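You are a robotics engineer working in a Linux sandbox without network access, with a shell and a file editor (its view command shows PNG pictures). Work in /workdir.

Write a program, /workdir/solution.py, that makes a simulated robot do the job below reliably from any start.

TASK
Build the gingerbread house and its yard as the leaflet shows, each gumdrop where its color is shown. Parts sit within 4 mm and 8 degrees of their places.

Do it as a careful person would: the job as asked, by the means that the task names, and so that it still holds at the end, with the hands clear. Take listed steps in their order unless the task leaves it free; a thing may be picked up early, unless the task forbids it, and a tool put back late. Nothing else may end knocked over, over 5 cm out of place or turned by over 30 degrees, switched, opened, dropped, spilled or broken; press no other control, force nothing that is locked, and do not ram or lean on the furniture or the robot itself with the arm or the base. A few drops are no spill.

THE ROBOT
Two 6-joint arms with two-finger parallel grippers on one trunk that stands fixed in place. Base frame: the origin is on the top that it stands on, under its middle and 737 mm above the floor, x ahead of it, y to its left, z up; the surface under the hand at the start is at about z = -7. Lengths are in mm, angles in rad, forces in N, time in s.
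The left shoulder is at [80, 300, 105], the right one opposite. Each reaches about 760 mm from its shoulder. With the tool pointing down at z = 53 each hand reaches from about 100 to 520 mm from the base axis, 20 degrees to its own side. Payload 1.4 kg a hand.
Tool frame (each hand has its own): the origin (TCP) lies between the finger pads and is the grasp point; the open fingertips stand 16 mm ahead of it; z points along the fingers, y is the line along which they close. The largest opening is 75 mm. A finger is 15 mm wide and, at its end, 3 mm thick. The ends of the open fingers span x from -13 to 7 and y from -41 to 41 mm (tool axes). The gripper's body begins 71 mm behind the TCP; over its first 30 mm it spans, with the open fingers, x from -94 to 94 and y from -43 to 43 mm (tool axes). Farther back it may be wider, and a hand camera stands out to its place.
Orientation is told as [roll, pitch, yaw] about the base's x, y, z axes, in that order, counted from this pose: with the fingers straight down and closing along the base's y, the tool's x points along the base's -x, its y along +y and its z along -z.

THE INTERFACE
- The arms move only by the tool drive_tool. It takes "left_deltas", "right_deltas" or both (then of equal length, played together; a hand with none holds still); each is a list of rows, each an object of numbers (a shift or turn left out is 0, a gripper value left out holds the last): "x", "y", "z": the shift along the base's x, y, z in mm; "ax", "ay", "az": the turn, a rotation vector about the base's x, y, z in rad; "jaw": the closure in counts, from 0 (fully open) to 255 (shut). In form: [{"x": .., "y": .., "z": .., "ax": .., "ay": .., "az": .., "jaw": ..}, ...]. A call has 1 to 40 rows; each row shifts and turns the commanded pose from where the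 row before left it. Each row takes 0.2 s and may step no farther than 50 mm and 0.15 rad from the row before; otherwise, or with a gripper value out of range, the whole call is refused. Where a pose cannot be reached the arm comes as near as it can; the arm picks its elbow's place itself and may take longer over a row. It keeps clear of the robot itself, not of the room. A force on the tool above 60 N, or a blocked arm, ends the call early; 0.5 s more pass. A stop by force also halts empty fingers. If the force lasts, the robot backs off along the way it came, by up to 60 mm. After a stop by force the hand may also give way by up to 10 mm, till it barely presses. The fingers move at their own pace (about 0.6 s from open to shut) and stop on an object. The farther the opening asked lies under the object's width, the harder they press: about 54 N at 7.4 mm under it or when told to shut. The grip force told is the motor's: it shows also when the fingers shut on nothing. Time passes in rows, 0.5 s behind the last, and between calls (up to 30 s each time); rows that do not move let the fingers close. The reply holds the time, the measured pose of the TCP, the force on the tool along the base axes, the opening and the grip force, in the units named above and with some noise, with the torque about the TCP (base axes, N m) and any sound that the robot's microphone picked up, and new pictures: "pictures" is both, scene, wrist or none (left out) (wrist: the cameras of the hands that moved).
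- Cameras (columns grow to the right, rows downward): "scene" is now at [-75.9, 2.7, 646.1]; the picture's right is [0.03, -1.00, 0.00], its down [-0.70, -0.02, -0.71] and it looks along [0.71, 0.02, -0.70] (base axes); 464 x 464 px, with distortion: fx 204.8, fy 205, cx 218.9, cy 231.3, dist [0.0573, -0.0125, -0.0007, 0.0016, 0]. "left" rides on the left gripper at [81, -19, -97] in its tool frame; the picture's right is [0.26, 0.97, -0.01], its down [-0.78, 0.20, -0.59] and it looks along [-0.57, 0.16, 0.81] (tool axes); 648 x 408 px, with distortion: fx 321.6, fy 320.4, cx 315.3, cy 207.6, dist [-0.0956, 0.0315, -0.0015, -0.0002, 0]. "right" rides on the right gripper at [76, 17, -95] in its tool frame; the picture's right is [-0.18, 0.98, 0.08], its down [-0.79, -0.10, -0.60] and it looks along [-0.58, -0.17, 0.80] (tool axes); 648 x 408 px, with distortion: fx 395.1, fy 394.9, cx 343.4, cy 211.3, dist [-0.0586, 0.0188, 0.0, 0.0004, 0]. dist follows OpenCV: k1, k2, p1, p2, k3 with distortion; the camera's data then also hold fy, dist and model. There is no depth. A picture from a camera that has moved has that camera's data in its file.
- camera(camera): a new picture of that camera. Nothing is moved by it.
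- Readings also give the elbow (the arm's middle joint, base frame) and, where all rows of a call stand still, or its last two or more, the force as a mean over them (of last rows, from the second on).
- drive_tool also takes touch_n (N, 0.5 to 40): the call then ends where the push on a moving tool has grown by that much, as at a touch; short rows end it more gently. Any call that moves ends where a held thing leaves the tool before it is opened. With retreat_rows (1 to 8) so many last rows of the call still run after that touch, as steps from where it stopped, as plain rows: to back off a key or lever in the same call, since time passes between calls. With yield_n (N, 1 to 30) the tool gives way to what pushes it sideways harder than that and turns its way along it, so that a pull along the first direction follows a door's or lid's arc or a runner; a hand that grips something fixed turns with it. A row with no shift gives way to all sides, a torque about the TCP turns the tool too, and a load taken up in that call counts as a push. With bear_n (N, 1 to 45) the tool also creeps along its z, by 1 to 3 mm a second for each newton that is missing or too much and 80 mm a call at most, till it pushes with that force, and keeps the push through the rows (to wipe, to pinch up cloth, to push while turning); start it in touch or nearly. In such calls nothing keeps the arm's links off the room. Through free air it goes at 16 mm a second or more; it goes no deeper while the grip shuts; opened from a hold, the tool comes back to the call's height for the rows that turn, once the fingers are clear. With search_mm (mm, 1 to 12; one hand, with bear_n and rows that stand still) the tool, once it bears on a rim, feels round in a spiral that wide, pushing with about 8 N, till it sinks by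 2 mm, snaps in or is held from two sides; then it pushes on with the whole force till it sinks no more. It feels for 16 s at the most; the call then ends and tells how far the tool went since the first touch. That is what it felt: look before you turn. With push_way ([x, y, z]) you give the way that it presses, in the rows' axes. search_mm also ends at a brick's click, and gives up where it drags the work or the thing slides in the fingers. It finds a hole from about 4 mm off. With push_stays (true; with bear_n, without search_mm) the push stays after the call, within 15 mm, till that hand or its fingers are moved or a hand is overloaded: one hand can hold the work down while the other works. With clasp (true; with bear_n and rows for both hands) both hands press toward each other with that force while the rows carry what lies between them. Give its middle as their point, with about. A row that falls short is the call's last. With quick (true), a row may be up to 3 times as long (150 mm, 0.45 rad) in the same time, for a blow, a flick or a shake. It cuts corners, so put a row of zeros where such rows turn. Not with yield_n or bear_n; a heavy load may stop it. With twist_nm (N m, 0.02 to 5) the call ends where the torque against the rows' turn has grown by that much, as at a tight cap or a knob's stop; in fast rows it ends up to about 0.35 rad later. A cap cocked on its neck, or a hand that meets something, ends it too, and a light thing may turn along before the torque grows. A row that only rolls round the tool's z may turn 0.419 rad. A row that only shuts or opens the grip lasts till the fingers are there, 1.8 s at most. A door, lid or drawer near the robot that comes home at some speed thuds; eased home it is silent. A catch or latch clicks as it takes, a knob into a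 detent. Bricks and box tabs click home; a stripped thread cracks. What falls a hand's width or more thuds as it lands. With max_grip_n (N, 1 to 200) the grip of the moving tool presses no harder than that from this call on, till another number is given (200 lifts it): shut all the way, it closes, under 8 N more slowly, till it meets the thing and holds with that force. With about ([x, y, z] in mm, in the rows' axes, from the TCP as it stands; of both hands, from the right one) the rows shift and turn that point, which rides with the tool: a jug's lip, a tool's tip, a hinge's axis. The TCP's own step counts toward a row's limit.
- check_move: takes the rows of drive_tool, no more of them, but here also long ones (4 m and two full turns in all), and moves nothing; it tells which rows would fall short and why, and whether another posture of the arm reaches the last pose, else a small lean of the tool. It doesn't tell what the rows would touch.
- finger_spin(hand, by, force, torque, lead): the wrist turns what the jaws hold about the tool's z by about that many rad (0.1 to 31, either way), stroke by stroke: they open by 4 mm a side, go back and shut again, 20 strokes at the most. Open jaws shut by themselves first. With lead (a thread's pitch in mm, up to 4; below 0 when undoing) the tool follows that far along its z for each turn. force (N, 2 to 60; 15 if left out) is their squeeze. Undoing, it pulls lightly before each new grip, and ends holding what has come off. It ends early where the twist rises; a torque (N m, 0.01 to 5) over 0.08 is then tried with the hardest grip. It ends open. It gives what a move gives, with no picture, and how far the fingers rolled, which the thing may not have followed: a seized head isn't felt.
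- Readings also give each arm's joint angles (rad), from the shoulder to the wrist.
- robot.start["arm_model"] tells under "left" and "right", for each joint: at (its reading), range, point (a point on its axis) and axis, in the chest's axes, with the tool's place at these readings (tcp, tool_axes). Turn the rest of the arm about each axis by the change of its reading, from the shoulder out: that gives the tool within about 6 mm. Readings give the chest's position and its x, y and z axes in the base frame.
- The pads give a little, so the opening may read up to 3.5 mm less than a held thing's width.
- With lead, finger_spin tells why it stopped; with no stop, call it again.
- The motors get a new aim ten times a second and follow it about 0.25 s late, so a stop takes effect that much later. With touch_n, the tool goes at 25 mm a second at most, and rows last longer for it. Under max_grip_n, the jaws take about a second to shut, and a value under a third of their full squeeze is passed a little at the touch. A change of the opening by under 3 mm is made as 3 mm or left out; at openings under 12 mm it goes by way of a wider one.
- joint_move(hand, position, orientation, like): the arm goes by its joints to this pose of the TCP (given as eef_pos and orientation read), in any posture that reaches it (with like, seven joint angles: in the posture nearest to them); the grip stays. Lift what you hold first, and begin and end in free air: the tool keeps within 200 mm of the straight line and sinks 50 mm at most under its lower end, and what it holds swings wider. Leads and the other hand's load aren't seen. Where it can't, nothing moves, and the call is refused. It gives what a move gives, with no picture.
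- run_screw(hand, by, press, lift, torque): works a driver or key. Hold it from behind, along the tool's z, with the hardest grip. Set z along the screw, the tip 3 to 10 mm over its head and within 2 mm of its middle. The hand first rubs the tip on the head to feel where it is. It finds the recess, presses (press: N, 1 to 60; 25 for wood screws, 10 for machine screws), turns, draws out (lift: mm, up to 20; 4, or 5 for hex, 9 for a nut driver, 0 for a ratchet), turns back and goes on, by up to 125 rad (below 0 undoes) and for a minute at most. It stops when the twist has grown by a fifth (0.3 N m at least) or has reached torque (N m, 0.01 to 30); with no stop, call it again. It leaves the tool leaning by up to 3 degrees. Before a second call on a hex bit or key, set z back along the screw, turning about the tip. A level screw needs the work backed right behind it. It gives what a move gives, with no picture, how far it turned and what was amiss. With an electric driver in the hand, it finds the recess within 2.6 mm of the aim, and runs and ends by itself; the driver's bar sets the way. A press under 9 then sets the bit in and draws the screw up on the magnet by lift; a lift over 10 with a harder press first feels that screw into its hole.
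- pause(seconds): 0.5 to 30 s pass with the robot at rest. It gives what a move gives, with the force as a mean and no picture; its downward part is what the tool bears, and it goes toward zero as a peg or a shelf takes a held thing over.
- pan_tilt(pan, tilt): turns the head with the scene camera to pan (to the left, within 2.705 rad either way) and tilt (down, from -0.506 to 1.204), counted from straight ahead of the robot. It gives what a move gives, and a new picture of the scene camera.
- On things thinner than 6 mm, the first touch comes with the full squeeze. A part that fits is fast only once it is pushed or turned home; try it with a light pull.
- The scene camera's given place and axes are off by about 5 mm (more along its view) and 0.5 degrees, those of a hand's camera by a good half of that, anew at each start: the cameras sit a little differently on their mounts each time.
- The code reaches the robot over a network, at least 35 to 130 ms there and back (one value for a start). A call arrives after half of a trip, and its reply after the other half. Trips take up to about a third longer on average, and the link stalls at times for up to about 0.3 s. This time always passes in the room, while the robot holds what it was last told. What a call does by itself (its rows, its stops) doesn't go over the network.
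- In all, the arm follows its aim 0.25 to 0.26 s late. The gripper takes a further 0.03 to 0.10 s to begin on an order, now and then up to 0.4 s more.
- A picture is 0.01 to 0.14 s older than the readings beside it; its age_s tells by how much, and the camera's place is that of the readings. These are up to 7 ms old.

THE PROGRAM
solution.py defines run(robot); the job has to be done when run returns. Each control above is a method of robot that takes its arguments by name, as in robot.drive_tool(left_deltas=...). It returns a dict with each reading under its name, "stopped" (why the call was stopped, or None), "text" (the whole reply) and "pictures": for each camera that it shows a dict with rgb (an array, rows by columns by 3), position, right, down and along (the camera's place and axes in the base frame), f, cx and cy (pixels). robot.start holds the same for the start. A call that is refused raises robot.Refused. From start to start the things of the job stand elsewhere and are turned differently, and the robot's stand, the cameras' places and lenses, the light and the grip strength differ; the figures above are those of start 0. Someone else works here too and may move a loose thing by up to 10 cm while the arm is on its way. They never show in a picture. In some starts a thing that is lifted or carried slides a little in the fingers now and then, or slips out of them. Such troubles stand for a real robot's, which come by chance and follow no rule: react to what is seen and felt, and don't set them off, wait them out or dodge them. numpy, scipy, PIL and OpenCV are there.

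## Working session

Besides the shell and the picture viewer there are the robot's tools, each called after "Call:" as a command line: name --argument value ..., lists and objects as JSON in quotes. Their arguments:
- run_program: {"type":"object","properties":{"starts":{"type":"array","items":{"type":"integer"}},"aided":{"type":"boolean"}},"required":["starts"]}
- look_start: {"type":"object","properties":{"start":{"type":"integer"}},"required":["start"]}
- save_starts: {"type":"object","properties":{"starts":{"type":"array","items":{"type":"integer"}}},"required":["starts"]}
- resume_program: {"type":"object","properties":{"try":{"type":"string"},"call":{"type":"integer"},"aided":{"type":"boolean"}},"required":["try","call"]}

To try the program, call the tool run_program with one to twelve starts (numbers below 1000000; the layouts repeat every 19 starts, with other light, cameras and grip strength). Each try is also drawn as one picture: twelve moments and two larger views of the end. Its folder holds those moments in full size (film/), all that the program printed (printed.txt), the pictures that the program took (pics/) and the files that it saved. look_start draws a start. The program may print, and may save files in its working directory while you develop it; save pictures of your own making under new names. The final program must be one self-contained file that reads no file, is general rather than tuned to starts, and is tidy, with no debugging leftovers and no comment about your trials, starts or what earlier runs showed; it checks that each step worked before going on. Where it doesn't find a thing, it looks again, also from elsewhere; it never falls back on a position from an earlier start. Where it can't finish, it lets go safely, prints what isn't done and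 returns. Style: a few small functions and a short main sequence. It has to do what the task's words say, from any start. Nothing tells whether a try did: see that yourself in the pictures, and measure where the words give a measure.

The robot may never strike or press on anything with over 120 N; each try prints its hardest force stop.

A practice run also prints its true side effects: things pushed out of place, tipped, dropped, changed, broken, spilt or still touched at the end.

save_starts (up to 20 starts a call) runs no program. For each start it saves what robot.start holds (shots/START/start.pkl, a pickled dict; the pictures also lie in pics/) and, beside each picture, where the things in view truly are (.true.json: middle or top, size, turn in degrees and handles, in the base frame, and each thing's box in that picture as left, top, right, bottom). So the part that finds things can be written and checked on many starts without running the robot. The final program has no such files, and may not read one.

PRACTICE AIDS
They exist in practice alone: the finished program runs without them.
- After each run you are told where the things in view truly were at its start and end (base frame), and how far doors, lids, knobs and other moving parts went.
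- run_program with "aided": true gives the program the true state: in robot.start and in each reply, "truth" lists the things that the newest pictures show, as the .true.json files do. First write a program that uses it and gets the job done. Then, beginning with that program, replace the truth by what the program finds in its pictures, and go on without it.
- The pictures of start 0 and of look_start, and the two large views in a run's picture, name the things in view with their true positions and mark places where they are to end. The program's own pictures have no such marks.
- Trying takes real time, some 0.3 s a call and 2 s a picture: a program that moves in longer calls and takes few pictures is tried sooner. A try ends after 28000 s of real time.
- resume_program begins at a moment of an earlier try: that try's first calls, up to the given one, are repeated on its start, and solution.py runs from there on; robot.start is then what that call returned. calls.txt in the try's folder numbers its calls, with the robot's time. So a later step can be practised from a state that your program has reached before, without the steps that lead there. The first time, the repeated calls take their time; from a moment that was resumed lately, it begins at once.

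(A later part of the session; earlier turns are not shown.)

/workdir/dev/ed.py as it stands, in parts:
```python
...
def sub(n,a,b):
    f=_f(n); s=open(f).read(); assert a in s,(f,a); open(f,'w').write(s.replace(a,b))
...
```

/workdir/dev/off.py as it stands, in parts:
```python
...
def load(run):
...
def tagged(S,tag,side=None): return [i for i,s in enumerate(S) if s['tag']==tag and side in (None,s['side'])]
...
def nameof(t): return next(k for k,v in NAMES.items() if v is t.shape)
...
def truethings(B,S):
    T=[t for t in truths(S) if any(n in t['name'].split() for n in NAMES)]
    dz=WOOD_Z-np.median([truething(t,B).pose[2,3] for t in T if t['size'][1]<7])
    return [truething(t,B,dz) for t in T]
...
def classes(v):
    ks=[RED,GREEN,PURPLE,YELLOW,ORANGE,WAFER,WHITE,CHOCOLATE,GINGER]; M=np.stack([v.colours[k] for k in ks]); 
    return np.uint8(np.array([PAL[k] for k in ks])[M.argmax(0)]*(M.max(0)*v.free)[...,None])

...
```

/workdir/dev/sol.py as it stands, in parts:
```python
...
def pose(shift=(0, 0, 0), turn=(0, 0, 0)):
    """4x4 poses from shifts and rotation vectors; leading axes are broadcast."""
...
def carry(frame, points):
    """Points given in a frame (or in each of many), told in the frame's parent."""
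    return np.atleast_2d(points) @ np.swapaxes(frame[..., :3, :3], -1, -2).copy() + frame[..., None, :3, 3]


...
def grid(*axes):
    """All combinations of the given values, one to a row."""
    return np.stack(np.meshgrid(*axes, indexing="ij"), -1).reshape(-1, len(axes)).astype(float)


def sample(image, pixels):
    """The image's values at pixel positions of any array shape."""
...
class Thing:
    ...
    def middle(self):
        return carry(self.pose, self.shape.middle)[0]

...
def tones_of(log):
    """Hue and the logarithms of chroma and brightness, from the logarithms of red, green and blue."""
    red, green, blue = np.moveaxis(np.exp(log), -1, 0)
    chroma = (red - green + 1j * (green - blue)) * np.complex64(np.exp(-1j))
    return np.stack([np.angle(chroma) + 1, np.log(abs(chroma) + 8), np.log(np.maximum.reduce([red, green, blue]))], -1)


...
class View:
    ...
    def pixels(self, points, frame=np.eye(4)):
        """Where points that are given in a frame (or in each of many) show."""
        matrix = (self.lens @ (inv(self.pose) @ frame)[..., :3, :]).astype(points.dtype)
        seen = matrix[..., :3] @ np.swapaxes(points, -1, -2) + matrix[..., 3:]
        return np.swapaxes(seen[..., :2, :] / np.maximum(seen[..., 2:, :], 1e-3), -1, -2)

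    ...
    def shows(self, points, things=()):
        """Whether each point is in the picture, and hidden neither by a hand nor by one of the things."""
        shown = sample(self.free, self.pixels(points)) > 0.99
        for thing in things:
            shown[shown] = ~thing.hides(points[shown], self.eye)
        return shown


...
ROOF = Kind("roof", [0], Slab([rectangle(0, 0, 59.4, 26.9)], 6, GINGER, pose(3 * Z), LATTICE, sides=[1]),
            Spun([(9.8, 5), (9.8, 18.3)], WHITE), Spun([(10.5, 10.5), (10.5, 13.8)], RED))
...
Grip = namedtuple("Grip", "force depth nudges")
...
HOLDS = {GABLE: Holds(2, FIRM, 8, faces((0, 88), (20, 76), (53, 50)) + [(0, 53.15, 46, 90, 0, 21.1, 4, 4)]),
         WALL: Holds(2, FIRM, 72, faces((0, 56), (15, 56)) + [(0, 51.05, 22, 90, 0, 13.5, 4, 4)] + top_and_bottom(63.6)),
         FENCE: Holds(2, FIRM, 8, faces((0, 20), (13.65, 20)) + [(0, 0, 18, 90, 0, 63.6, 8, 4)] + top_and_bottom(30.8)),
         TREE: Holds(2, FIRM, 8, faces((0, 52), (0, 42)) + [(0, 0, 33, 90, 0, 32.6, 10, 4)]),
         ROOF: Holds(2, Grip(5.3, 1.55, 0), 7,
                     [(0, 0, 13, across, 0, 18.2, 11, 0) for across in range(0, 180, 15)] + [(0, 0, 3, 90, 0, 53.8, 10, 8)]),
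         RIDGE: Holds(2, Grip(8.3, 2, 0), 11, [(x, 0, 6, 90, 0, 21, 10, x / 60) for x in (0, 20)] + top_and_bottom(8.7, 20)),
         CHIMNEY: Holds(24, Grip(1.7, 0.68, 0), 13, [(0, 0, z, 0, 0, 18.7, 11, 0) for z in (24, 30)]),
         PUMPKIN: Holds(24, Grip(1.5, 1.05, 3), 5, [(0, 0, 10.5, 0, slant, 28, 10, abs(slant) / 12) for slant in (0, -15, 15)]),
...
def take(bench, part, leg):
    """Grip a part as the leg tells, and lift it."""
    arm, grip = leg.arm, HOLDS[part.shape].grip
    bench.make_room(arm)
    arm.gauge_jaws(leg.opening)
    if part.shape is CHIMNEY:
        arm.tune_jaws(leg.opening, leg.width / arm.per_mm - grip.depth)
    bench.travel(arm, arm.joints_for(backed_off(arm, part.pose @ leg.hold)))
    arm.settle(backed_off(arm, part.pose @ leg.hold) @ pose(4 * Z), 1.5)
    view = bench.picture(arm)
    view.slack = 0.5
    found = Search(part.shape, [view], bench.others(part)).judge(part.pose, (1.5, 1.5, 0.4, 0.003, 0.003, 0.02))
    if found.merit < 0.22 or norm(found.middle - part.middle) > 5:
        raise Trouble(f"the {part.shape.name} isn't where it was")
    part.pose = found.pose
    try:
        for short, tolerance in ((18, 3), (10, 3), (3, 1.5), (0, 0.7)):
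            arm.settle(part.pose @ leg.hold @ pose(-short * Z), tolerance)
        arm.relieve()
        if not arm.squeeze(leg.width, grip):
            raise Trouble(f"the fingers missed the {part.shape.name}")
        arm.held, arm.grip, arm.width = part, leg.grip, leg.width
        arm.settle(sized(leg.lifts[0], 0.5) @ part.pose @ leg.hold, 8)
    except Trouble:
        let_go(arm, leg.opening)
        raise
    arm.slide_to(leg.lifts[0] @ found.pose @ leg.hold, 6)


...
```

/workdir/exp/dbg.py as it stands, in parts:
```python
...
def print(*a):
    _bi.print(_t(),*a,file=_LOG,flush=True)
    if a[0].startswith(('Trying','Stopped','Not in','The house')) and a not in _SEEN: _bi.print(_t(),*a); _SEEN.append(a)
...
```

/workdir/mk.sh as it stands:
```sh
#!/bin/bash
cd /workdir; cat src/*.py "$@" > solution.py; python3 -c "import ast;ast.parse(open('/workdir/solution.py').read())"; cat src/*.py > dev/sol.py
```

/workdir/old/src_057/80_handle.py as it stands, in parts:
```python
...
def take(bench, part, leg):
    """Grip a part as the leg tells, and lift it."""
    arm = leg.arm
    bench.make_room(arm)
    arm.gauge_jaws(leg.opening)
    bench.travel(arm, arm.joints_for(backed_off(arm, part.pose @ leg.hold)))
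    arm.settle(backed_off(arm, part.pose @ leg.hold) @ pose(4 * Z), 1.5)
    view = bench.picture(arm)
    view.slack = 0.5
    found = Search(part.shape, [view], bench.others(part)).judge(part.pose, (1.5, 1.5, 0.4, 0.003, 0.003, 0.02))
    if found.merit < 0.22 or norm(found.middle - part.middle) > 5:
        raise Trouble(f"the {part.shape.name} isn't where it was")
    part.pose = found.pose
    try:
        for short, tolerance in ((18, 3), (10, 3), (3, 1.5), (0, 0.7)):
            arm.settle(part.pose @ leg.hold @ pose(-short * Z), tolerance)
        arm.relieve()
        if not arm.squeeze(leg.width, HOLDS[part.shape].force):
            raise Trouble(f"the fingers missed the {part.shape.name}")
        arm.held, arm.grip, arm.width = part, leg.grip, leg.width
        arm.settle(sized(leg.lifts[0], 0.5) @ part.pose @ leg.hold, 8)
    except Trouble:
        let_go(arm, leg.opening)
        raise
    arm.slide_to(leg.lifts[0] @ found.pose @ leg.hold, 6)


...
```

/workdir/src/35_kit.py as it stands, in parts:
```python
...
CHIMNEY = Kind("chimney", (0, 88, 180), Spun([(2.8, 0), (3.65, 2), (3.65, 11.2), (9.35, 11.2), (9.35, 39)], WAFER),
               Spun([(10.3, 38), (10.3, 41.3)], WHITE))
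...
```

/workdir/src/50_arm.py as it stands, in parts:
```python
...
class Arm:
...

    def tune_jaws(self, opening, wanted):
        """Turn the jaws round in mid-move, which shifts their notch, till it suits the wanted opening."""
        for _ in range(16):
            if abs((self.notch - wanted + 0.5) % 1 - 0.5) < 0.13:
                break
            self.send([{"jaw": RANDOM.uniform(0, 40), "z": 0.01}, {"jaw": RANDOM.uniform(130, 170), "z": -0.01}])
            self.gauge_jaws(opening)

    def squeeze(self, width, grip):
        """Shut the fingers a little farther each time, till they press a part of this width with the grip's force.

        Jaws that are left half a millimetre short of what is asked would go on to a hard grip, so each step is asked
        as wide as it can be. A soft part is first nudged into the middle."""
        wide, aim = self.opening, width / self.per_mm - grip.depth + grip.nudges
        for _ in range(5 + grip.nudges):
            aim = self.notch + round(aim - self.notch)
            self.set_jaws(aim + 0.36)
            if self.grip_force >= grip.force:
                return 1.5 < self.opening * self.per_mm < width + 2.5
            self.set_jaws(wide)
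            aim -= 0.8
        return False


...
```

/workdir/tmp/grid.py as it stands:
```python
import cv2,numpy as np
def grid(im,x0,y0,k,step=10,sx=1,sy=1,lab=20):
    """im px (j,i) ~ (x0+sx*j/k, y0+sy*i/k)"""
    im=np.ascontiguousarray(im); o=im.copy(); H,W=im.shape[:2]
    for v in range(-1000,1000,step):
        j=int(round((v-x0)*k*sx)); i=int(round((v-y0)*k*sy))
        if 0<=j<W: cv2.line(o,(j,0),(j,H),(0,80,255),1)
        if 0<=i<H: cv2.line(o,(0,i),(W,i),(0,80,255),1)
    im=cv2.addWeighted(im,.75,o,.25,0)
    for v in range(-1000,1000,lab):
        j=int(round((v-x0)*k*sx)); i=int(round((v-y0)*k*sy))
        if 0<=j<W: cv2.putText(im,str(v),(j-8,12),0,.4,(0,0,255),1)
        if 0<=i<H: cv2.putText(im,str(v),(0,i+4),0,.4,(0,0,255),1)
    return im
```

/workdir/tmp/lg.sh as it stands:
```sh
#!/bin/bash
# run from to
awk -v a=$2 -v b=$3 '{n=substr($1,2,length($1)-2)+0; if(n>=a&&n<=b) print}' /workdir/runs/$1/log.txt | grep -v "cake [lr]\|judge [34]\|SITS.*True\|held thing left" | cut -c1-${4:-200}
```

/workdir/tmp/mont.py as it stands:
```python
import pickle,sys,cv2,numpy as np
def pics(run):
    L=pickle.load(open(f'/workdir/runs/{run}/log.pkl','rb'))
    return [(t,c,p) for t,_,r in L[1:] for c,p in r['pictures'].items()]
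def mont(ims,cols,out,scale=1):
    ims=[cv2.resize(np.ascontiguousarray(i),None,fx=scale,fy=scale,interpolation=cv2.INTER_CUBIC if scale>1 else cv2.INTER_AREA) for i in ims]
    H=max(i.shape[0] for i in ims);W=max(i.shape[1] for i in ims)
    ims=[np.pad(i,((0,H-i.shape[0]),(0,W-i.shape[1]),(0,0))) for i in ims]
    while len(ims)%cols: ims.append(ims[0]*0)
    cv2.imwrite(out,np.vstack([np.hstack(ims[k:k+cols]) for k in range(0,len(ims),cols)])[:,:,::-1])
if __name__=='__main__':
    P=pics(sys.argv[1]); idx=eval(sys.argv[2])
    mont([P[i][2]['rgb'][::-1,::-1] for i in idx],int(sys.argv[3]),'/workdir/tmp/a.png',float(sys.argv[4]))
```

```bash
cd /workdir && PYTHONPATH=dev python3 - <<'E'
from ed import *
s=open('src/50_arm.py').read(); a=s.index('    def tune_jaws'); b=s.index('    def squeeze'); open('src/50_arm.py','w').write(s[:a]+s[b:])
sub('80','''    if part.shape is CHIMNEY:
        arm.tune_jaws(leg.opening, leg.width / arm.per_mm - grip.depth)
''','')
sub('80','    arm, grip = leg.arm, HOLDS[part.shape].grip\n','    arm = leg.arm\n')
sub('80','arm.squeeze(leg.width, grip)','arm.squeeze(leg.width, HOLDS[part.shape].grip)')
sub('70','Grip(1.7, 0.68, 0)','Grip(1.7, 0.7, 0)')
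E
sed -i '/tune_jaws/d' exp/dbg.py; ./mk.sh; grep -n -B1 -A4 "TREE\b" src/35_kit.py | cut -c1-200 | head -30; cat exp/lean.py | cut -c1-200; cat tmp/t26.py | cut -c1-220; cat tmp/tr.py | cut -c1-200; cat dev/off.py | cut -c1-220
```

```text
49-              [(PIPING, rectangle(13.65 * i, 15.5, 1.2, 11.3)) for i in range(-2, 3)] + [(PIPING, rectangle(0, 13.8, 30.4, 0.9))])
50:TREE = plate("tree", [(10.6, 0), (10.6, 13.6), (21.2, 13.6), (11.3, 32.6), (16.3, 32.6), (7.5, 49.6), (11.2, 49.6), (0.1, 69)],
51-             [(GREEN, mirrored([(18.5, 14.6), (9, 32.6), (14, 33), (5.2, 49.6), (8.9, 50), (0, 65)]))]
52-             + [(PIPING, circle(x, y, 2.3)) for x, y in mirrored([(8.5, 20.2), (0, 24.4), (4.2, 38.3), (0, 54)])])
53-LATTICE = [(PIPING, stroke((x - 7.24, y - side * 6.25), (x + 7.24, y + side * 6.25), 1.3))
54-           for x, y, side in grid(np.arange(-3.5, 4) * 14.48, np.arange(-1.5, 2) * 12.5, (1, -1))]
--
65-            for colour, name in {RED: "red", YELLOW: "yellow", GREEN: "green", PURPLE: "purple"}.items()}
66:KIT = [ROOF, ROOF, GABLE, GABLE, WALL, WALL, RIDGE, TREE, TREE, FENCE, FENCE, PUMPKIN, *GUMDROPS.values(), CHIMNEY]
67-
68-


_put=put; _SPOILT=set(); _rng=np.random.default_rng(5)
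def put(bench,arm,end,*a):
    if ground(end[:3,3])==0 and arm.held.shape.name not in _SPOILT:
        _SPOILT.add(arm.held.shape.name); d=turned(Z,_rng.uniform(0,6.28))[:3,0]
        end=stepped(end,np.r_[_rng.uniform(1.8,2.6)*d+2*Z,_rng.uniform(.24,.28)*np.cross(d,Z)])
    return _put(bench,arm,end,*a)
def main(robot):
    bench=Bench(robot); survey(bench); plan=places((RED,GREEN,YELLOW,PURPLE))[12:]
    build(bench,plan); clear_hands(bench); print('The house',str([p.done for p in plan]))
import sys; sys.path[:0]=['dev','tmp']
from off import *
show(sys.argv[1],eval(sys.argv[2]),*map(int,sys.argv[3:]))
import sys,pickle,numpy as np
np.set_printoptions(precision=1,suppress=True,linewidth=200)
D=pickle.load(open(f'/workdir/runs/{sys.argv[1]}/shots.pkl','rb')); side=sys.argv[2]; a,b=map(int,sys.argv[3:5]); name=sys.argv[5] if len(sys.argv)>5 else None
T={s['call']:s for s in D[0]}
for n in range(a,b+1):
    c,tag,kw,r=D[5][n-1]
    if c=='camera': print(n,c,kw,[(t['centre'],t['tilt']) for t in T[n]['truth'] or [] if name and name in t['name']])
    elif c=='drive_tool': print(n,'%.1f'%r['time'],np.array(r[side+'_eef_pos']),np.array(r[side+'_wrist_force']),r[side+'_opening'],r[side+'_grip_force'],(r['stopped'] or '')[:60])
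import sys,pickle,time
sys.path[:0]=['/workdir/dev','/workdir/tmp']
import sol
from sol import *
from mont import mont
np.set_printoptions(precision=2,suppress=True,linewidth=200)
def offarms(start):
    st=pickle.load(open(f'/workdir/shots/{start}/start.pkl','rb')) if isinstance(start,int) else start
    r=SimpleNamespace(start=st); cp=find_cake(View(st['pictures']['scene']))
    return [Arm(r,s,cp) for s in ('left','right')]
def load(run):
    D=pickle.load(open(f'/workdir/runs/{run}/shots.pkl','rb')); S,st,cal=D[:3]
    B=Bench(SimpleNamespace(start=st))
    for a,(sh,own,sg) in zip(B.arms,cal):
        a.adopt(sh,own); a.sightings=sg; a.reply=dict(a.reply)
    if len(D)>3:
        B.parts=parts_of(D[4])
    B.D=D; B.fixtures += B.arms[0].stand()+B.arms[1].stand()
    def V(i):
        s=S[i]; a=B.arms[s['side']=='right']; o=B.other(a)
        a.robot.camera=lambda camera:{'pictures':{camera:s['picture']}}
        a.reply[a.side+'_opening']=s['opening']; o.reply[o.side+'_opening']=s['oopen']; o.joints=s['ojoints']; o.play=a.play=0
        a.note=lambda r:None; a.joints=s['joints']
        return B.picture(a)
    for a in B.arms: learn_colours(a,[V(i) for i in tagged(S,'cake',a.side)])
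    return B,S,V
def tagged(S,tag,side=None): return [i for i,s in enumerate(S) if s['tag']==tag and side in (None,s['side'])]
from grid import grid as G
def rect(v,F,x0,x1,y0,y1,k,z=0,step=5,lab=10,gam=.7):
    """plane x-y of frame F, y up"""
    xs=np.arange(x0,x1,1/k); ys=np.arange(y1,y0,-1/k)
    P=np.stack(np.broadcast_arrays(xs[None,:],ys[:,None],float(z)),-1)
    px=v.pixels(P.reshape(-1,3),F).reshape(P.shape[:2]+(2,))
    im=cv2.remap(v.rgb,np.float32(px),None,cv2.INTER_CUBIC)
    im=np.uint8(255*(im/255)**gam)
    return G(im,x0,y1,k,step,1,-1,lab) if step else im
UP=np.eye(4)[:,[1,2,0,3]]
NAMES={'gable':GABLE,'wall':WALL,'fence':FENCE,'tree':TREE,'roof':ROOF,'ridge':RIDGE,'chimney':CHIMNEY,'pumpkin':PUMPKIN,'red':GUMDROPS[RED],'yellow':GUMDROPS[YELLOW],'green':GUMDROPS[GREEN],'purple':GUMDROPS[PURPLE]}
def nameof(t): return next(k for k,v in NAMES.items() if v is t.shape)
def truths(S):
    T={}
    for s in S:
        for t in s['truth'] or []: T[(t['name'],tuple(t['centre']))]=t
    return list(T.values())
def draw(v,things,k=1,occl=True,col=(0,255,255)):
    im=cv2.resize(np.uint8(255*(v.rgb/255)**.7),None,fx=k,fy=k,interpolation=cv2.INTER_CUBIC)
    for t in things:
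        p=carry(t.pose,t.shape.contour(carry(inv(t.pose),v.eye)[0])[0])
        p=p[v.shows(p,things if occl else [t])]
        px=np.int32((v.pixels(p)+.5)*k); im[px[:,1],px[:,0]]=col
    return im
def base2world(B):
    a=B.arms[0]; C=inv(pose(a.shared[:3],a.shared[3:6])@a.given_base)
    bs=[inv(x.base@inv(x.shoulder)) for x in B.arms]
    return pose(np.mean([b[:3,3] for b in bs],0),Z*np.mean([np.arctan2(b[1,0],b[0,0]) for b in bs]))
def truething(t,B,dz=0):
    C=base2world(B); k=B.arms[0].per_mm
    name=next(n for n in NAMES if n in t['name'].split()); sh=NAMES[name]
    c=carry(inv(C),[t['centre']])[0]*k+dz*Z; yaw=np.radians(t['yaw'])-twist(C)[5]-(np.pi/2 if name in('gable','wall','fence','tree') else 0)
    return Thing(sh,pose(c,yaw*Z)@turned(X,np.radians(t['tilt']))@pose(-sh.middle))
def truethings(B,S):
    T=[t for t in truths(S) if any(n in t['name'].split() for n in NAMES)]
    dz=WOOD_Z-np.median([truething(t,B).pose[2,3] for t in T if t['size'][1]<7])
    return [truething(t,B,dz) for t in T]
PAL={GINGER:(150,80,20),WHITE:(255,255,255),RED:(255,0,0),YELLOW:(255,255,0),GREEN:(0,255,0),PURPLE:(200,0,255),ORANGE:(255,140,0),CHOCOLATE:(0,80,255),WAFER:(255,150,200)}
def classes(v):
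    ks=[RED,GREEN,PURPLE,YELLOW,ORANGE,WAFER,WHITE,CHOCOLATE,GINGER]; M=np.stack([v.colours[k] for k in ks]); 
    return np.uint8(np.array([PAL[k] for k in ks])[M.argmax(0)]*(M.max(0)*v.free)[...,None])

def tilt(t): return np.degrees(np.arccos(np.clip(t.pose[2,2],-1,1)))
def report(found,T):
    near=lambda t:min([x for x in T if x.shape is t.shape],key=lambda x:norm(x.middle-t.middle),default=t)
    A=np.array([t.middle for t in found]); D=np.array([near(t).middle-t.middle for t in found]); k=norm(D,axis=1)<25
    M=np.c_[np.ones(len(A)),A[:,1]]; D=D-M@np.linalg.lstsq(M[k],D[k],rcond=None)[0]; out=[]
    for t,d in zip(found,norm(D,axis=1)):
        tt=near(t); bad=d>4.5 or abs(tilt(t)-tilt(tt))>10
        out.append(f"{'**' if bad else ''}{nameof(t)} d{d:.0f} q{t.fit.quality:.2f} m{t.match:.2f}"+(f" t{tilt(t):.0f}/{tilt(tt):.0f}" if tilt(t)>3 or tilt(tt)>3 else ''))
    return out
def crops(vs,p,n=4,r=45,k=2,things=()):
    out=[]
    for v in sorted([v for v in vs if v.shows(np.array([p],float))[0]],key=lambda v:norm(v.eye-p))[:n]:
        c=v.pixels(np.array([p],float))[0]
        out+=[cv2.getRectSubPix(draw(v,things,k),(2*r*k,2*r*k),tuple(map(float,c*k))),cv2.resize(cv2.getRectSubPix(classes(v),(2*r,2*r),tuple(map(float,c))),None,fx=k,fy=k)]
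    return out+[np.zeros((2*r*k,2*r*k,3),np.uint8)]*(2*n-len(out))

def parts_of(L): return [Thing(next(k for k in KIT if k.name==n),p) for n,p in L]
def allviews(B,S,V,tags=('survey','inspect')):
    vs=[]
    for i,s in enumerate(S):
        if s['tag'].startswith(tags): vs.append(V(i)); vs[-1].tag=s['tag']; vs[-1].index=i
    return vs
RUNS=[f'015_start{i}' for i in (39,40,42,43)]+[f'016_start{i}' for i in (45,48,49,50,51,52,53,54,56)]
OLD=[f'013_start{i}' for i in (0,22,6,9,36,8)]
def show(run,calls,k=1,r=110,cols=4,name='tmp/a.png'):
    B,S,V=load(run); out=[]
    for i,s in enumerate(S):
        if s['call'] in calls:
            v=V(i); v.pose=s['pose']; T=parts_of([s['found']] if 'found' in s else s['parts'])
            if r and 'found' in s:
                c=v.pixels(T[0].middle[None])[0]; out.append(cv2.getRectSubPix(draw(v,T,k),(3*r*k,2*r*k),tuple(map(float,c*k))))
            else: out.append(cv2.resize(draw(v,T,1),(3*r*k,2*r*k),interpolation=cv2.INTER_AREA) if r else draw(v,T,k))
            cv2.putText(out[-1],str(s['call']),(2,12),0,.45,(255,0,0))
    out+=[out[0]*0]*(-len(out)%min(cols,len(out)))
    cv2.imwrite(name,np.vstack([np.hstack(out[i:i+cols]) for i in range(0,len(out),cols)])[...,::-1])
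def trueframe(S):
    """base -> kit frame, from the true places of the placed gables"""
    G=[[t for t in s['truth'] if 'gable' in t['name']] for s in S if s['truth'] and s['tag'].split()[-1] in('roof','ridge','chimney','fence','tree')]
    c=np.mean([np.mean([t['centre'] for t in g],0) for g in G if len(g)==2],0)
    cake=[t for s in S for t in s['truth'] or [] if 'cake' in t['name']][0]
    W=np.mean([np.diff(sorted([t['centre'] for t in g]),axis=0)[0] for g in G if len(g)==2],0)
    yaw=(np.radians((cake['yaw']+45)%90-45)+np.arctan2(W[1],W[0]))/2; k=sum(sorted(cake['size'])[1:])/(259.9+221.3)
    return lambda p:carry(turned(Z,-yaw),(np.array(p)-c)/k)[0]+(HOUSE_X,0,53.35)
```

```bash
cd /workdir && python3 tmp/tr.py 061_start331 left 812 818 tree; echo; python3 tmp/tr.py 061_start331 left 845 855 tree; echo;  python3 tmp/tr.py 061_start331 left 892 900 tree; echo; python3 tmp/tr.py 061_start331 left 1046 1061 tree | cut -c1-150; echo; python3 tmp/tr.py 061_start331 left 1222 1231 tree; OMP_NUM_THREADS=1 python3 tmp/t26.py 061_start331 "[777,803,846,891,944,1045,1097,1220]" 2 70 4
```

```text
812 1562.7 [194.9 370.6  58.2] [-0.5  0.7 -1. ] 17.2 0.1 
813 1564.2 [194.9 370.6  58.2] [ 0.  -0.4 -0.8] 17.2 0.0 
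814 1565.9 [195.4 371.   58.6] [-0.2  0.1 -0.5] 5.5 9.1 
815 1567.1 [194.9 371.   71.5] [ 0.4  1.  -0.2] 5.5 8.4 
816 1568.5 [195.2 370.5  83.6] [0.3 0.7 0.7] 5.5 8.8 
817 1574.0 [284.7 274.  107.6] [-1.5  0.3 -1. ] 3.8 0.0 stopped in row 24 (left hand): the held thing left the tool;
818 camera {'camera': 'left'} [([235.0, 322.0, 10.0], 90), ([313.0, 101.0, 50.0], 0)]

845 1657.6 [210.6 338.9  50.6] [-0.2 -0.1  0.8] 38.0 0.0 
846 camera {'camera': 'left'} [([235.0, 322.0, 10.0], 90), ([313.0, 101.0, 50.0], 0)]
847 1659.2 [217.  331.6  35.1] [-0.6  0.7  0.5] 38.0 0.1 
848 1660.2 [219.  327.8  29.7] [0.6 1.9 0.6] 38.0 0.0 
849 1661.3 [221.3 325.3  23.2] [-0.8  0.5  0.1] 38.0 0.1 
850 1662.3 [222.8 323.9  20.4] [-0.1 -0.4 -0.2] 38.0 0.1 
851 1663.7 [222.8 323.9  20.4] [-0.4  0.9  1.1] 38.0 0.1 
852 1664.7 [222.8 323.5  20. ] [-0.1  0.   0.3] 30.0 0.0 
853 1665.8 [222.9 323.4  20.1] [-0.2  0.4  1.3] 38.0 0.1 
854 1666.6 [222.8 323.1  19.9] [-0.8 -0.3 -0.1] 29.0 0.0 
855 1667.4 [222.8 323.3  20. ] [-0.3  0.4 -0.7] 38.0 0.0 

892 1754.0 [243.3 319.1  41.9] [0.3 0.4 0.3] 38.0 0.0 
893 1755.0 [245.2 315.2  34.6] [0.3 0.8 0.8] 38.0 0.1 
894 1756.0 [246.8 312.4  28.8] [ 0.5 -0.2  0. ] 38.0 0.2 
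895 1757.1 [247.7 311.1  26.5] [-1.1  1.   3.7] 38.0 0.1 
896 1758.5 [247.7 311.1  26.6] [0.2 1.3 3. ] 38.0 0.1 
897 1759.3 [247.7 311.4  26.6] [0.1 0.  0.9] 38.0 0.2 
898 1760.8 [247.7 311.3  26.6] [-0.5 -0.2  1.2] 38.0 0.0 
899 1761.8 [248.  311.5  26.7] [-0.8  0.2 -0.1] 30.0 0.0 
900 1762.8 [248.2 312.   26.2] [0.5 0.7 0. ] 38.0 0.1 

1046 2078.0 [263.3 288.5  45.8] [0.5 0.7 0.7] 38.5 0.2 
1047 2079.0 [262.5 291.1  37.4] [-0.6 -0.2 -0.3] 38.5 0.0 
1048 2080.0 [262.9 288.1  30.7] [-0.5 -0.3 -0.6] 38.5 0.0 
1049 2081.1 [263.4 288.   30.4] [-0.2  0.6  2.2] 38.5 0.1 
1050 2082.1 [263.7 288.8  30.2] [ 0.2 -0.2  5.2] 38.5 0.6 
1051 2083.5 [263.7 288.8  30.2] [0.2 0.2 4.8] 38.5 0.2 
1052 2084.3 [263.6 288.5  30.5] [ 0.1 -0.5  3.8] 38.5 0.1 
1053 2085.8 [263.6 288.5  30.4] [1.3 0.4 2.7] 38.5 0.0 
1054 2086.6 [263.7 289.   30.4] [-0.3 -0.3  3. ] 38.5 0.3 
1055 2088.0 [263.7 288.9  30.4] [-0.7  0.9  2.9] 38.5 0.0 
1056 2088.8 [263.7 289.   30.5] [0.1 0.4 1. ] 38.5 0.0 
1057 2090.2 [263.7 288.8  30.5] [-0.6 -0.6  1.7] 38.5 0.0 
1058 2091.1 [263.  289.   30.7] [ 1.2 -0.5 -0.1] 38.5 0.1 
1059 2092.5 [263.  289.   30.7] [-0.2 -0.7  0.3] 38.5 0.1 
1060 2093.3 [264.2 288.4  32.8] [-0.7 -0.3 -0.1] 30.5 0.0 
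1061 2094.3 [264.4 288.8  32.4] [ 0.2 -0.8  1.1] 38.5 0.0 

1222 camera {'camera': 'left'} [([453.0, -32.0, 10.0], 90), ([314.0, 101.0, 50.0], 0)]
1223 2413.6 [455.1 -42.1  50.2] [-0.8  1.2  0.8] 39.0 0.0 
1224 2414.9 [454.2 -44.3  38.8] [-1.1  0.7 -0.1] 39.0 0.1 
1225 2415.9 [454.2 -46.5  32.4] [0.  0.6 0.7] 39.0 0.0 
1226 2416.9 [455.1 -47.6  31.2] [1.9 0.4 3.2] 39.0 0.0 
1227 2418.3 [455.1 -47.6  31.1] [ 1.  -0.4  3.2] 39.0 0.1 
1228 2419.2 [455.3 -47.2  31.1] [-1.   0.7  0.1] 39.0 0.1 
1229 2420.6 [455.2 -47.3  31.2] [ 0.2  0.5 -0.5] 39.0 0.2 
1230 2421.6 [454.6 -47.3  32. ] [-0.6  0.5  0.5] 30.0 0.0 
1231 2423.0 [451.8 -47.2  31.3] [-0.5  0.   1.1] 39.0 0.1 
```

View /workdir/tmp/a.png

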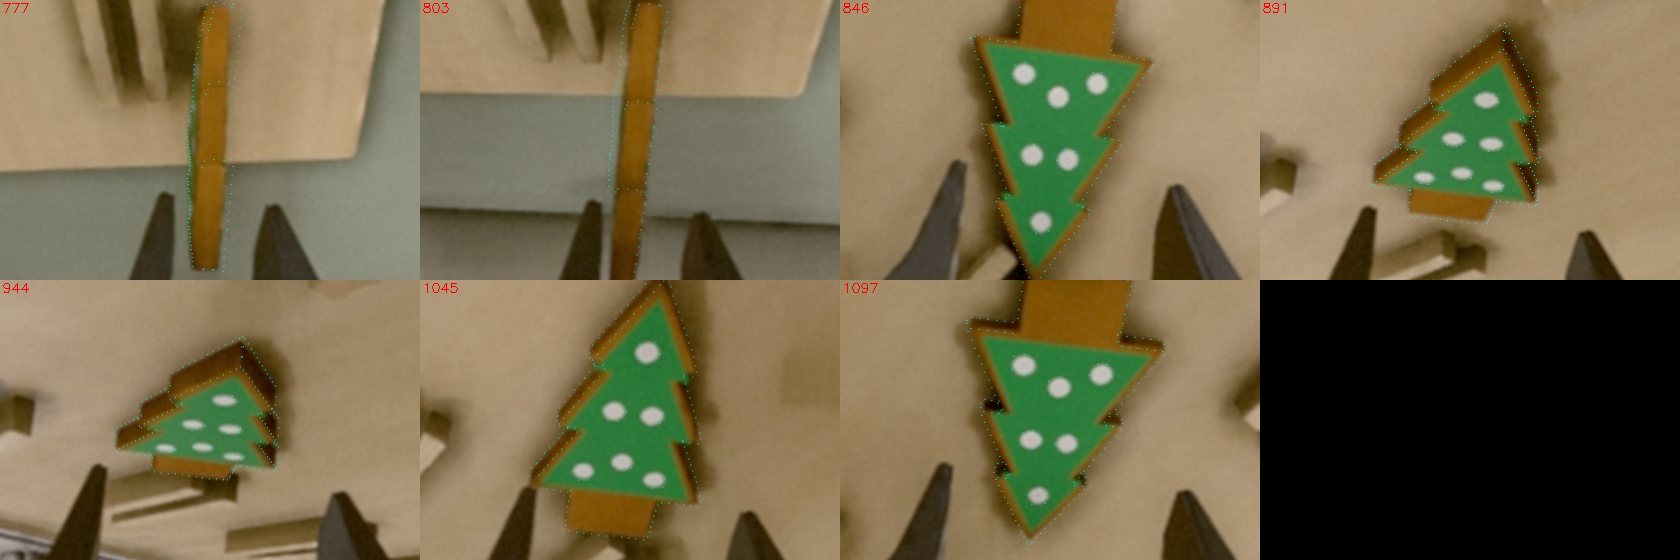

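```bash
cd /workdir && for d in runs/04[4-9]* runs/05[0-7]* runs/061*; do [ -f $d/log.txt ] || continue; s=$(grep -o "the [a-z ]* slipped" $d/log.txt | awk '{print $(NF-1)}' | tr '\n' ','); f=$(grep -E "INSPECT (tree|fence|wall|gable|roof|ridge|chimney).*tilt ([5-9][0-9]|1[0-9][0-9]) " $d/log.txt | awk '{print $3}' | uniq -c | awk '{printf "%s x%s ",$2,$1}'); e=$(grep -c "are built" $d/log.txt); echo "${d:5} $e $s $f"; done | awk 'NF>2||$2==0' ; ls -d runs/04[4-9]* runs/05[0-4]* runs/057* runs/061* | wc -l; bash tmp/lg.sh 061_start318 0 700 150 | grep -v "judge\|held\|lower" | head -50
```

```text
048_start100 0  
048_start101 0  
048_start104 0  
048_start105 0  
048_start109 0  
049_start119 1 fence, 
049_start120 0 gumdrop, 
049_start124 0  
053_start222 1 wall,pumpkin, 
055_start310 0  
055_start311 0  
055_start312 0  
055_start313 0  
056_start314 0  
056_start315 0  
056_start316 0  
056_start317 0  
057_start318 0  
057_start323 1 ridge, 
057_start328 0 chimney,gumdrop, chimney x13 
061_start318 0  
061_start331 0 ridge,tree,tree, tree x14 
63
[124] FOUND 12 pictures 49 yellow gumdrop [ 156.6 -379.7   -4.6]
[126] leaflet (3, 5, 4, 6)
[133] INSPECT gable [ 55.9 240.3  45.4] moved 1.0 tilt 0 q0.48 m0.55
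[133]   PLAN left cost 0.4 to [69.3  0.   0. ] hold [-0.   4.5 91.7] tilts 20 20
[150]    grip True w6.0 5.4/9.6
[246] FOUND 12 pictures 89 yellow gumdrop [ 156.6 -379.7   -4.6]
[316] FOUND 13 pictures 116 gable [139.1 232.   44.5]
[323] INSPECT gable [141.7 230.7  43.9] moved 3.0 tilt 0 q0.47 m-0.01
[325] INSPECT gable [140.5 231.1  44.4] moved 1.3 tilt 0 q0.47 m-0.06
[328] INSPECT gable [139.5 230.6  45.5] moved 1.6 tilt 0 q0.40 m0.07
[328]   PLAN right cost 2.8 to [-11.7   0.    0. ] hold [-0.  -9.1 89.2] tilts 70 70
[348]    grip True w6.0 5.7/8.3 5.4/12.4
[378] INSPECT wall [-10.8 223.7  22.8] moved 1.1 tilt 0 q0.47 m0.51
[378]   PLAN left cost 1.3 to [ 28.8 -38.9   0. ] hold [-0.  -4.5 59.7] tilts 20 20
[392]    grip True w6.0 5.4/12.0
[439] INSPECT wall [-49.1 233.4  23.1] moved 1.4 tilt 0 q0.49 m0.45
[439]   PLAN left cost 1.3 to [28.8 38.9  0. ] hold [ 0.   4.5 59.7] tilts 20 20
[453]    grip True w6.0 5.4/12.9
[498] INSPECT roof [225.4  54.3  12. ] moved 192.6 tilt 0 q0.18 m0.00
[500] INSPECT roof [256.9 107.2  -0.2] moved 167.6 tilt 0 q0.16 m0.00
[556] FOUND 14 pictures 176 red gumdrop [   2.3 -417.8   -2.3]
[615] FOUND 14 pictures 199 red gumdrop [   2.3 -417.8   -2.3]
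[676] FOUND 14 pictures 223 red gumdrop [   2.3 -417.8   -2.3]
```

```bash
cd /workdir && cat > tmp/t81.py <<'E'
import sys; sys.path[:0]=['dev','tmp']
from off import *
for run in sys.argv[1:]:
    B,S,V=load(run); T=truethings(B,[s for s in S if s['call']<125])
    for a in B.arms:
        print(run,a.side,a.cast,*a.backdrop)
        if a.side=='left': continue
        vs=[V(i) for i in tagged(S,'survey',a.side) if S[i]['call']<125]
        for t in T:
            if t.middle[1]>100: continue
            px=[]
            for v in vs:
                if v.shows(t.middle[None],[x for x in T if x is not t])[0] and norm(v.eye-t.middle)<450:
                    c=v.pixels(t.middle[None]+(carry(t.pose,30*X)-t.pose[:3,3] if t.shape is ROOF else 0))[0]; p=sample(v.log,c+grid(*[np.arange(-3,4)]*2)); px.append(p[np.argsort(p.min(1))[:20]])
            if px: m=np.median(np.vstack(px),0); print('   ',nameof(t),np.int32(np.exp(m)-10),tones_of(m-a.cast))
        if run==sys.argv[1]: cv2.imwrite('tmp/a.png',cv2.resize(np.vstack([np.hstack([v.rgb for v in vs[:3]]),np.hstack([classes(v) for v in vs[:3]])]),None,fx=.75,fy=.75,interpolation=cv2.INTER_AREA)[...,::-1])
E
OMP_NUM_THREADS=1 python3 tmp/t81.py 061_start318 061_start23 061_start334
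```

```text
061_start318 left [ 0.09  0.01 -0.1 ] [0.99 3.95 5.28] [2.54 3.45 5.32]
061_start318 right [ 0.  0. -0.] [1.24 4.57 5.57] [1.57 4.01 5.58]
    roof [249 178  45] [1.09 5.07 5.56]
    roof [243 174  68] [1.   4.9  5.53]
    ridge [112  74  28] [0.87 4.21 4.81]
    chimney [254 246  96] [1.52 5.06 5.58]
    red [247  82 102] [-0.12  5.16  5.55]
    green [105 183  17] [2.01 5.26 5.27]
    yellow [254 253  60] [1.57 5.3  5.58]
    purple [208 101 231] [-0.88  5.17  5.49]
    pumpkin [252 163  22] [1.01 5.16 5.57]
061_start23 left [ 0.08 -0.01 -0.06] [0.91 3.75 5.17] [2.23 3.61 5.15]
061_start23 right [ 0.  0. -0.] [1.04 4.21 5.31] [1.99 4.04 5.27]
    roof [220 141  95] [0.53 4.6  5.44]
    roof [179 106  65] [0.5  4.52 5.24]
    ridge [106  62  24] [0.71 4.19 4.76]
    chimney [191 139  55] [1.01 4.67 5.31]
    red [214  76  54] [0.15 5.   5.42]
    green [ 48 153  35] [2.3  5.11 5.1 ]
    yellow [220 188  28] [1.37 5.14 5.44]
    purple [116  41 135] [-0.9   4.86  4.98]
    pumpkin [249 129   7] [0.79 5.19 5.56]
061_start334 left [ 0.09  0.01 -0.11] [1.15 3.87 5.23] [2.13 3.47 5.27]
061_start334 right [ 0.07  0.03 -0.1 ] [1.11 3.99 4.94] [1.79 3.57 4.89]
    roof [173 101  51] [0.57 4.41 5.14]
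    roof [148  84  39] [0.58 4.31 4.99]
    ridge [73 43 13] [0.77 3.81 4.36]
    chimney [111  70   9] [1.   4.31 4.73]
    red [128  12   1] [0.08 4.76 4.86]
    green [36 81  1] [2.1  4.57 4.48]
    yellow [157 118   0] [1.29 4.83 5.05]
    purple [86 21 68] [-0.77  4.5   4.5 ]
    pumpkin [185  90   0] [0.79 4.86 5.2 ]
```

View /workdir/tmp/a.png

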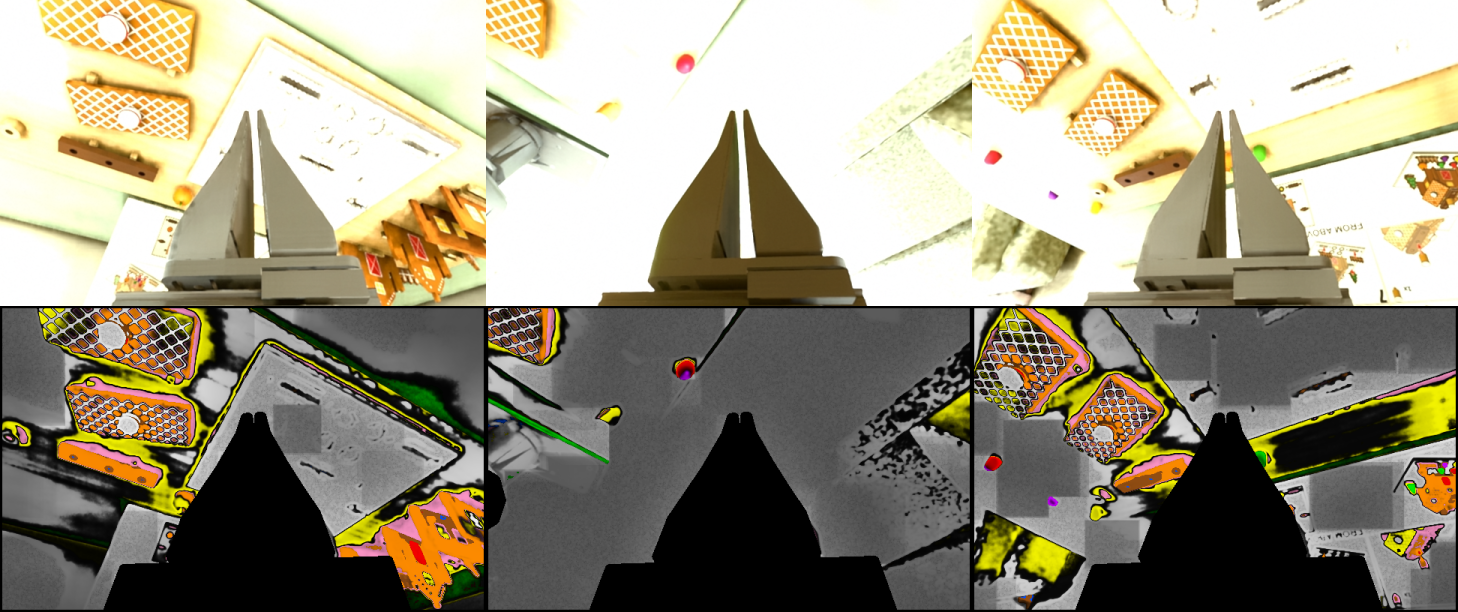

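```bash
cd /workdir && python3 - <<'E'
import pickle,numpy as np
np.set_printoptions(precision=0,suppress=True)
S=pickle.load(open('runs/061_start318/shots.pkl','rb'))[0]
last=None
for s in S:
    t=[x['tilt'] for x in s['truth'] or [] if 'tree' in x['name']]
    if t and max(t)<10: last=s
    if t and max(t)>10:
        for q in (last,s): print(q['call'],q['tag'],q['side'],[(n[:5],p[:3,3]) for n,p in q['parts'] if n in('tree','fence')])
        break
E
grep -h "FOUND" -m1 runs/04[89]*/log.txt runs/05*/log.txt runs/061*/log.txt | awk '{print $3}' | sort | uniq -c; grep -n "STOCK" -A2 src/3*.py src/6*.py src/75*.py | head -8 | cut -c1-200; cat src/60_bench.py | sed -n 1,136p
```

```text
544 survey left [('fence', array([ 47., 370.,  -8.])), ('fence', array([161., 355.,  -8.])), ('tree', array([-11., 356.,  -8.])), ('tree', array([138., 248.,  12.]))]
546 survey left [('fence', array([ 47., 370.,  -8.])), ('fence', array([161., 355.,  -8.])), ('tree', array([-11., 356.,  -8.])), ('tree', array([138., 248.,  12.]))]
      1 12
      5 16
     55 17
src/35_kit.py:15:STOCK = [((-150, 125, -20), (200, 480, 100)), ((-200, -520, -20), (220, 0, 35))]
src/35_kit.py-16-LEAFLET = pose((203, 0, TABLE_Z), 0.61 * Y)
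src/35_kit.py-17-
--
src/65_survey.py:199:    with bench.avoiding([Thing(Block(low, high)) for low, high in STOCK]):
src/65_survey.py-200-        for arm in bench.arms:
src/65_survey.py-201-            calibrate_arm(bench, arm)
# ---------------------------------------------------------------- moving about and looking

def viewpoints(count=12000):
    """Ways to look at a point: the hand's turn, the point's direction from the camera, a factor on the distance."""
    pitch, side, roll, farther = RANDOM.uniform((-1.5, -1.1, -2, -0.3), (0.4, 1.1, 2, 0.5), (count, 4)).T
    spots = RANDOM.choice(unit(grid((-0.38, 0.38), [-0.16], [1])), count)
    return turned(Y, pitch) @ turned(X, side) @ turned(Z, roll) @ FINGERS_DOWN, spots, np.exp(farther)


HAND_TURNS, SPOTS, FARTHER = viewpoints()
WAYS = (turned(Z, 2.4 * np.arange(150)) @ turned(Y, np.arccos(np.linspace(-1, 0, 150))))[:, :3, 2]

LOW_DETOURS = sorted(grid((0, -50, -100, -160), [0], (0, 20, 45, 75, 110, 150)), key=lambda shift: shift[2] - shift[0] / 5)


def stopovers(arm, start, goal):
    """Stops between two readings: none, then those that take a load low round the work, then ever higher ones."""
    ends = np.array([start, goal])
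    yield ends[:0]
    for shift, shares in itertools.product(LOW_DETOURS[1:] if arm.held else (), ((0, 1), (0.2, 0.7), (0.5, 0.85))):
        tools = pose(shift) @ arm.frames(start + np.outer(shares, goal - start))[:, 6]
        if arm.reach(tools)[1].min() > 0.04:
            yield arm.joints_for(tools)
    for shares, scatter in ((grid(*[(0, 0.15, 0.35, 0.65, 1)] * 2)[1:], 0), (RANDOM.uniform(0, 1, (150, 2)), 0.15)):
        for share in sorted(shares, key=sum):
            stops = ends + share[:, None] * ((0, -0.2, -0.25, -0.3, 0, 0) - ends) * (0, 1, 1, 1, 0.5, 0)
            yield RANDOM.normal(stops, scatter).clip(*JOINT_RANGE + [[0.02], [-0.02]])[share > 0]


class Bench:
    """The two arms and all that is known to stand round them."""

    def __init__(self, robot):
        cake_pose = find_cake(View(robot.start["pictures"]["scene"]))
        self.arms = [Arm(robot, side, cake_pose) for side in ("left", "right")]
        self.parts, self.avoided = [], []
        beads = [Thing(Balls(each[:, :3] + (each[0, 4] - each[0, 3]) * Z, each[:, 3])) for each in BEADS]
        self.fixtures = [Thing(Block(low, high)) for low, high in FIXTURES + RACKS + ROOM_WALLS]
        self.fixtures += [Thing(Block((-3, -240, -20), (150, 250, 330)), LEAFLET)] + beads
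        self.cake = [self.fixtures[2]] + beads

    def rebase(self, shift):
        """Reckon everything from the cake board's new place, after it has slid with what stands on it."""
        for arm in self.arms:
            arm.base = sized(inv(shift), 1 / arm.per_mm) @ arm.base
        for thing in self.fixtures + [part for part in self.parts if ground(part.middle) < 0]:
            if thing not in self.cake:
                thing.pose = inv(shift) @ thing.pose

    def other(self, arm):
        return self.arms[arm is self.arms[0]]

    def others(self, part):
        return [each for each in self.parts if each is not part]

    def scenery(self, part):
        """All that stands still while a part is moved."""
        return self.fixtures + self.avoided + self.others(part)

    @contextmanager
    def avoiding(self, things):
        """Keep clear of these things too, for a while."""
        self.avoided = things
        try:
            yield
        finally:
            self.avoided = []

    def gaps(self, arm, joints):
        """How near the arm comes to anything, itself included, at each of these readings."""
        (centres, radii), other = arm.body(joints), self.other(arm)
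        things = self.scenery(arm.held) + [other.as_thing(other.joints, 1.3)]
        return np.minimum(clearance(things, centres[..., 3:, :], radii[3:]), arm.gap_to_robot(joints, arm.opening))

    def route(self, arm, start, goal):
        """The stops of a short way between two readings that keeps clear of everything."""
        for stops in stopovers(arm, start, goal):
            way = np.r_[[start], stops, [goal]]
            path = np.vstack([np.linspace(a, b, int(abs(b - a).max() / 0.03) + 3) for a, b in zip(way, way[1:])])
            gaps, spots = self.gaps(arm, path), arm.frames(path)[:, 6, :3, 3]
            needed = (gaps[[0, -1]] - 2 + 0.1 * cdist(spots, spots[[0, -1]])).min(1).clip(max=20 if arm.held else 16)
            if (gaps >= needed).all():
                return way[1:]
        if start is arm.parked or goal is arm.parked:
            raise Trouble(f"the {arm.side} arm has no free way")
        return np.r_[self.route(arm, start, arm.parked), self.route(arm, arm.parked, goal)]

    def travel(self, arm, goal):
        arm.meant = goal
        for _ in range(2):
            if arm.swing_through(self.route(arm, arm.joints, goal), 0.6 if arm.held else 1):
                return arm.trim(0.3)
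        raise Trouble(f"the {arm.side} arm was stopped on its way")

    def picture(self, arm):
        view = arm.picture()
        for corners in itertools.chain(*(each.hulls() for each in self.arms)):
            view.cover(corners)
        return view

    def viewpoint(self, arm, point, distance, dislike):
        """The readings from which to look at a point; dislike is a cost for each of the ways."""
        turns = turned(Z, np.arctan2(*(point - arm.base[:3, 3] * arm.per_mm)[1::-1])) @ HAND_TURNS
        cameras = turns @ arm.mount
        ways = np.einsum("nij,nj->ni", cameras[:, :3, :3], SPOTS)
        joints, margin = arm.reach(pose(point - ways * distance * FARTHER[:, None] - cameras[:, :3, 3]) @ turns)
        costs = (dislike[(ways @ WAYS.T).argmax(1)] + abs(np.log(FARTHER))
                 + 0.03 * abs(joints - arm.joints).sum(1) + arm.reluctance(joints) + barred(margin < 0.06))
        best = cheapest(costs, lambda chosen: barred(self.gaps(arm, joints[chosen]) < 20))[0]
        if best is None:
            raise Trouble(f"the {arm.side} arm has no place to look from")
        return joints[best]

    def look(self, arm, point, distance, dislike):
        self.travel(arm, self.viewpoint(arm, point, distance, dislike))
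        return self.picture(arm)

    def park(self, arm):
        if abs(arm.joints - arm.parked).max() > 0.1:
            self.travel(arm, arm.parked)

    def make_room(self, arm):
        """Park the other arm; if this one bars its way, this one is parked first."""
        try:
            self.park(self.other(arm))
        except Trouble:
            self.park(arm)
            self.park(self.other(arm))

    def nearest_arm(self, point):
        """The arm that stands nearest to a point, with the other one out of its way."""
        arm = min(self.arms, key=lambda each: norm(each.base[:3, 3] * each.per_mm - point))
        self.make_room(arm)
        return arm
```

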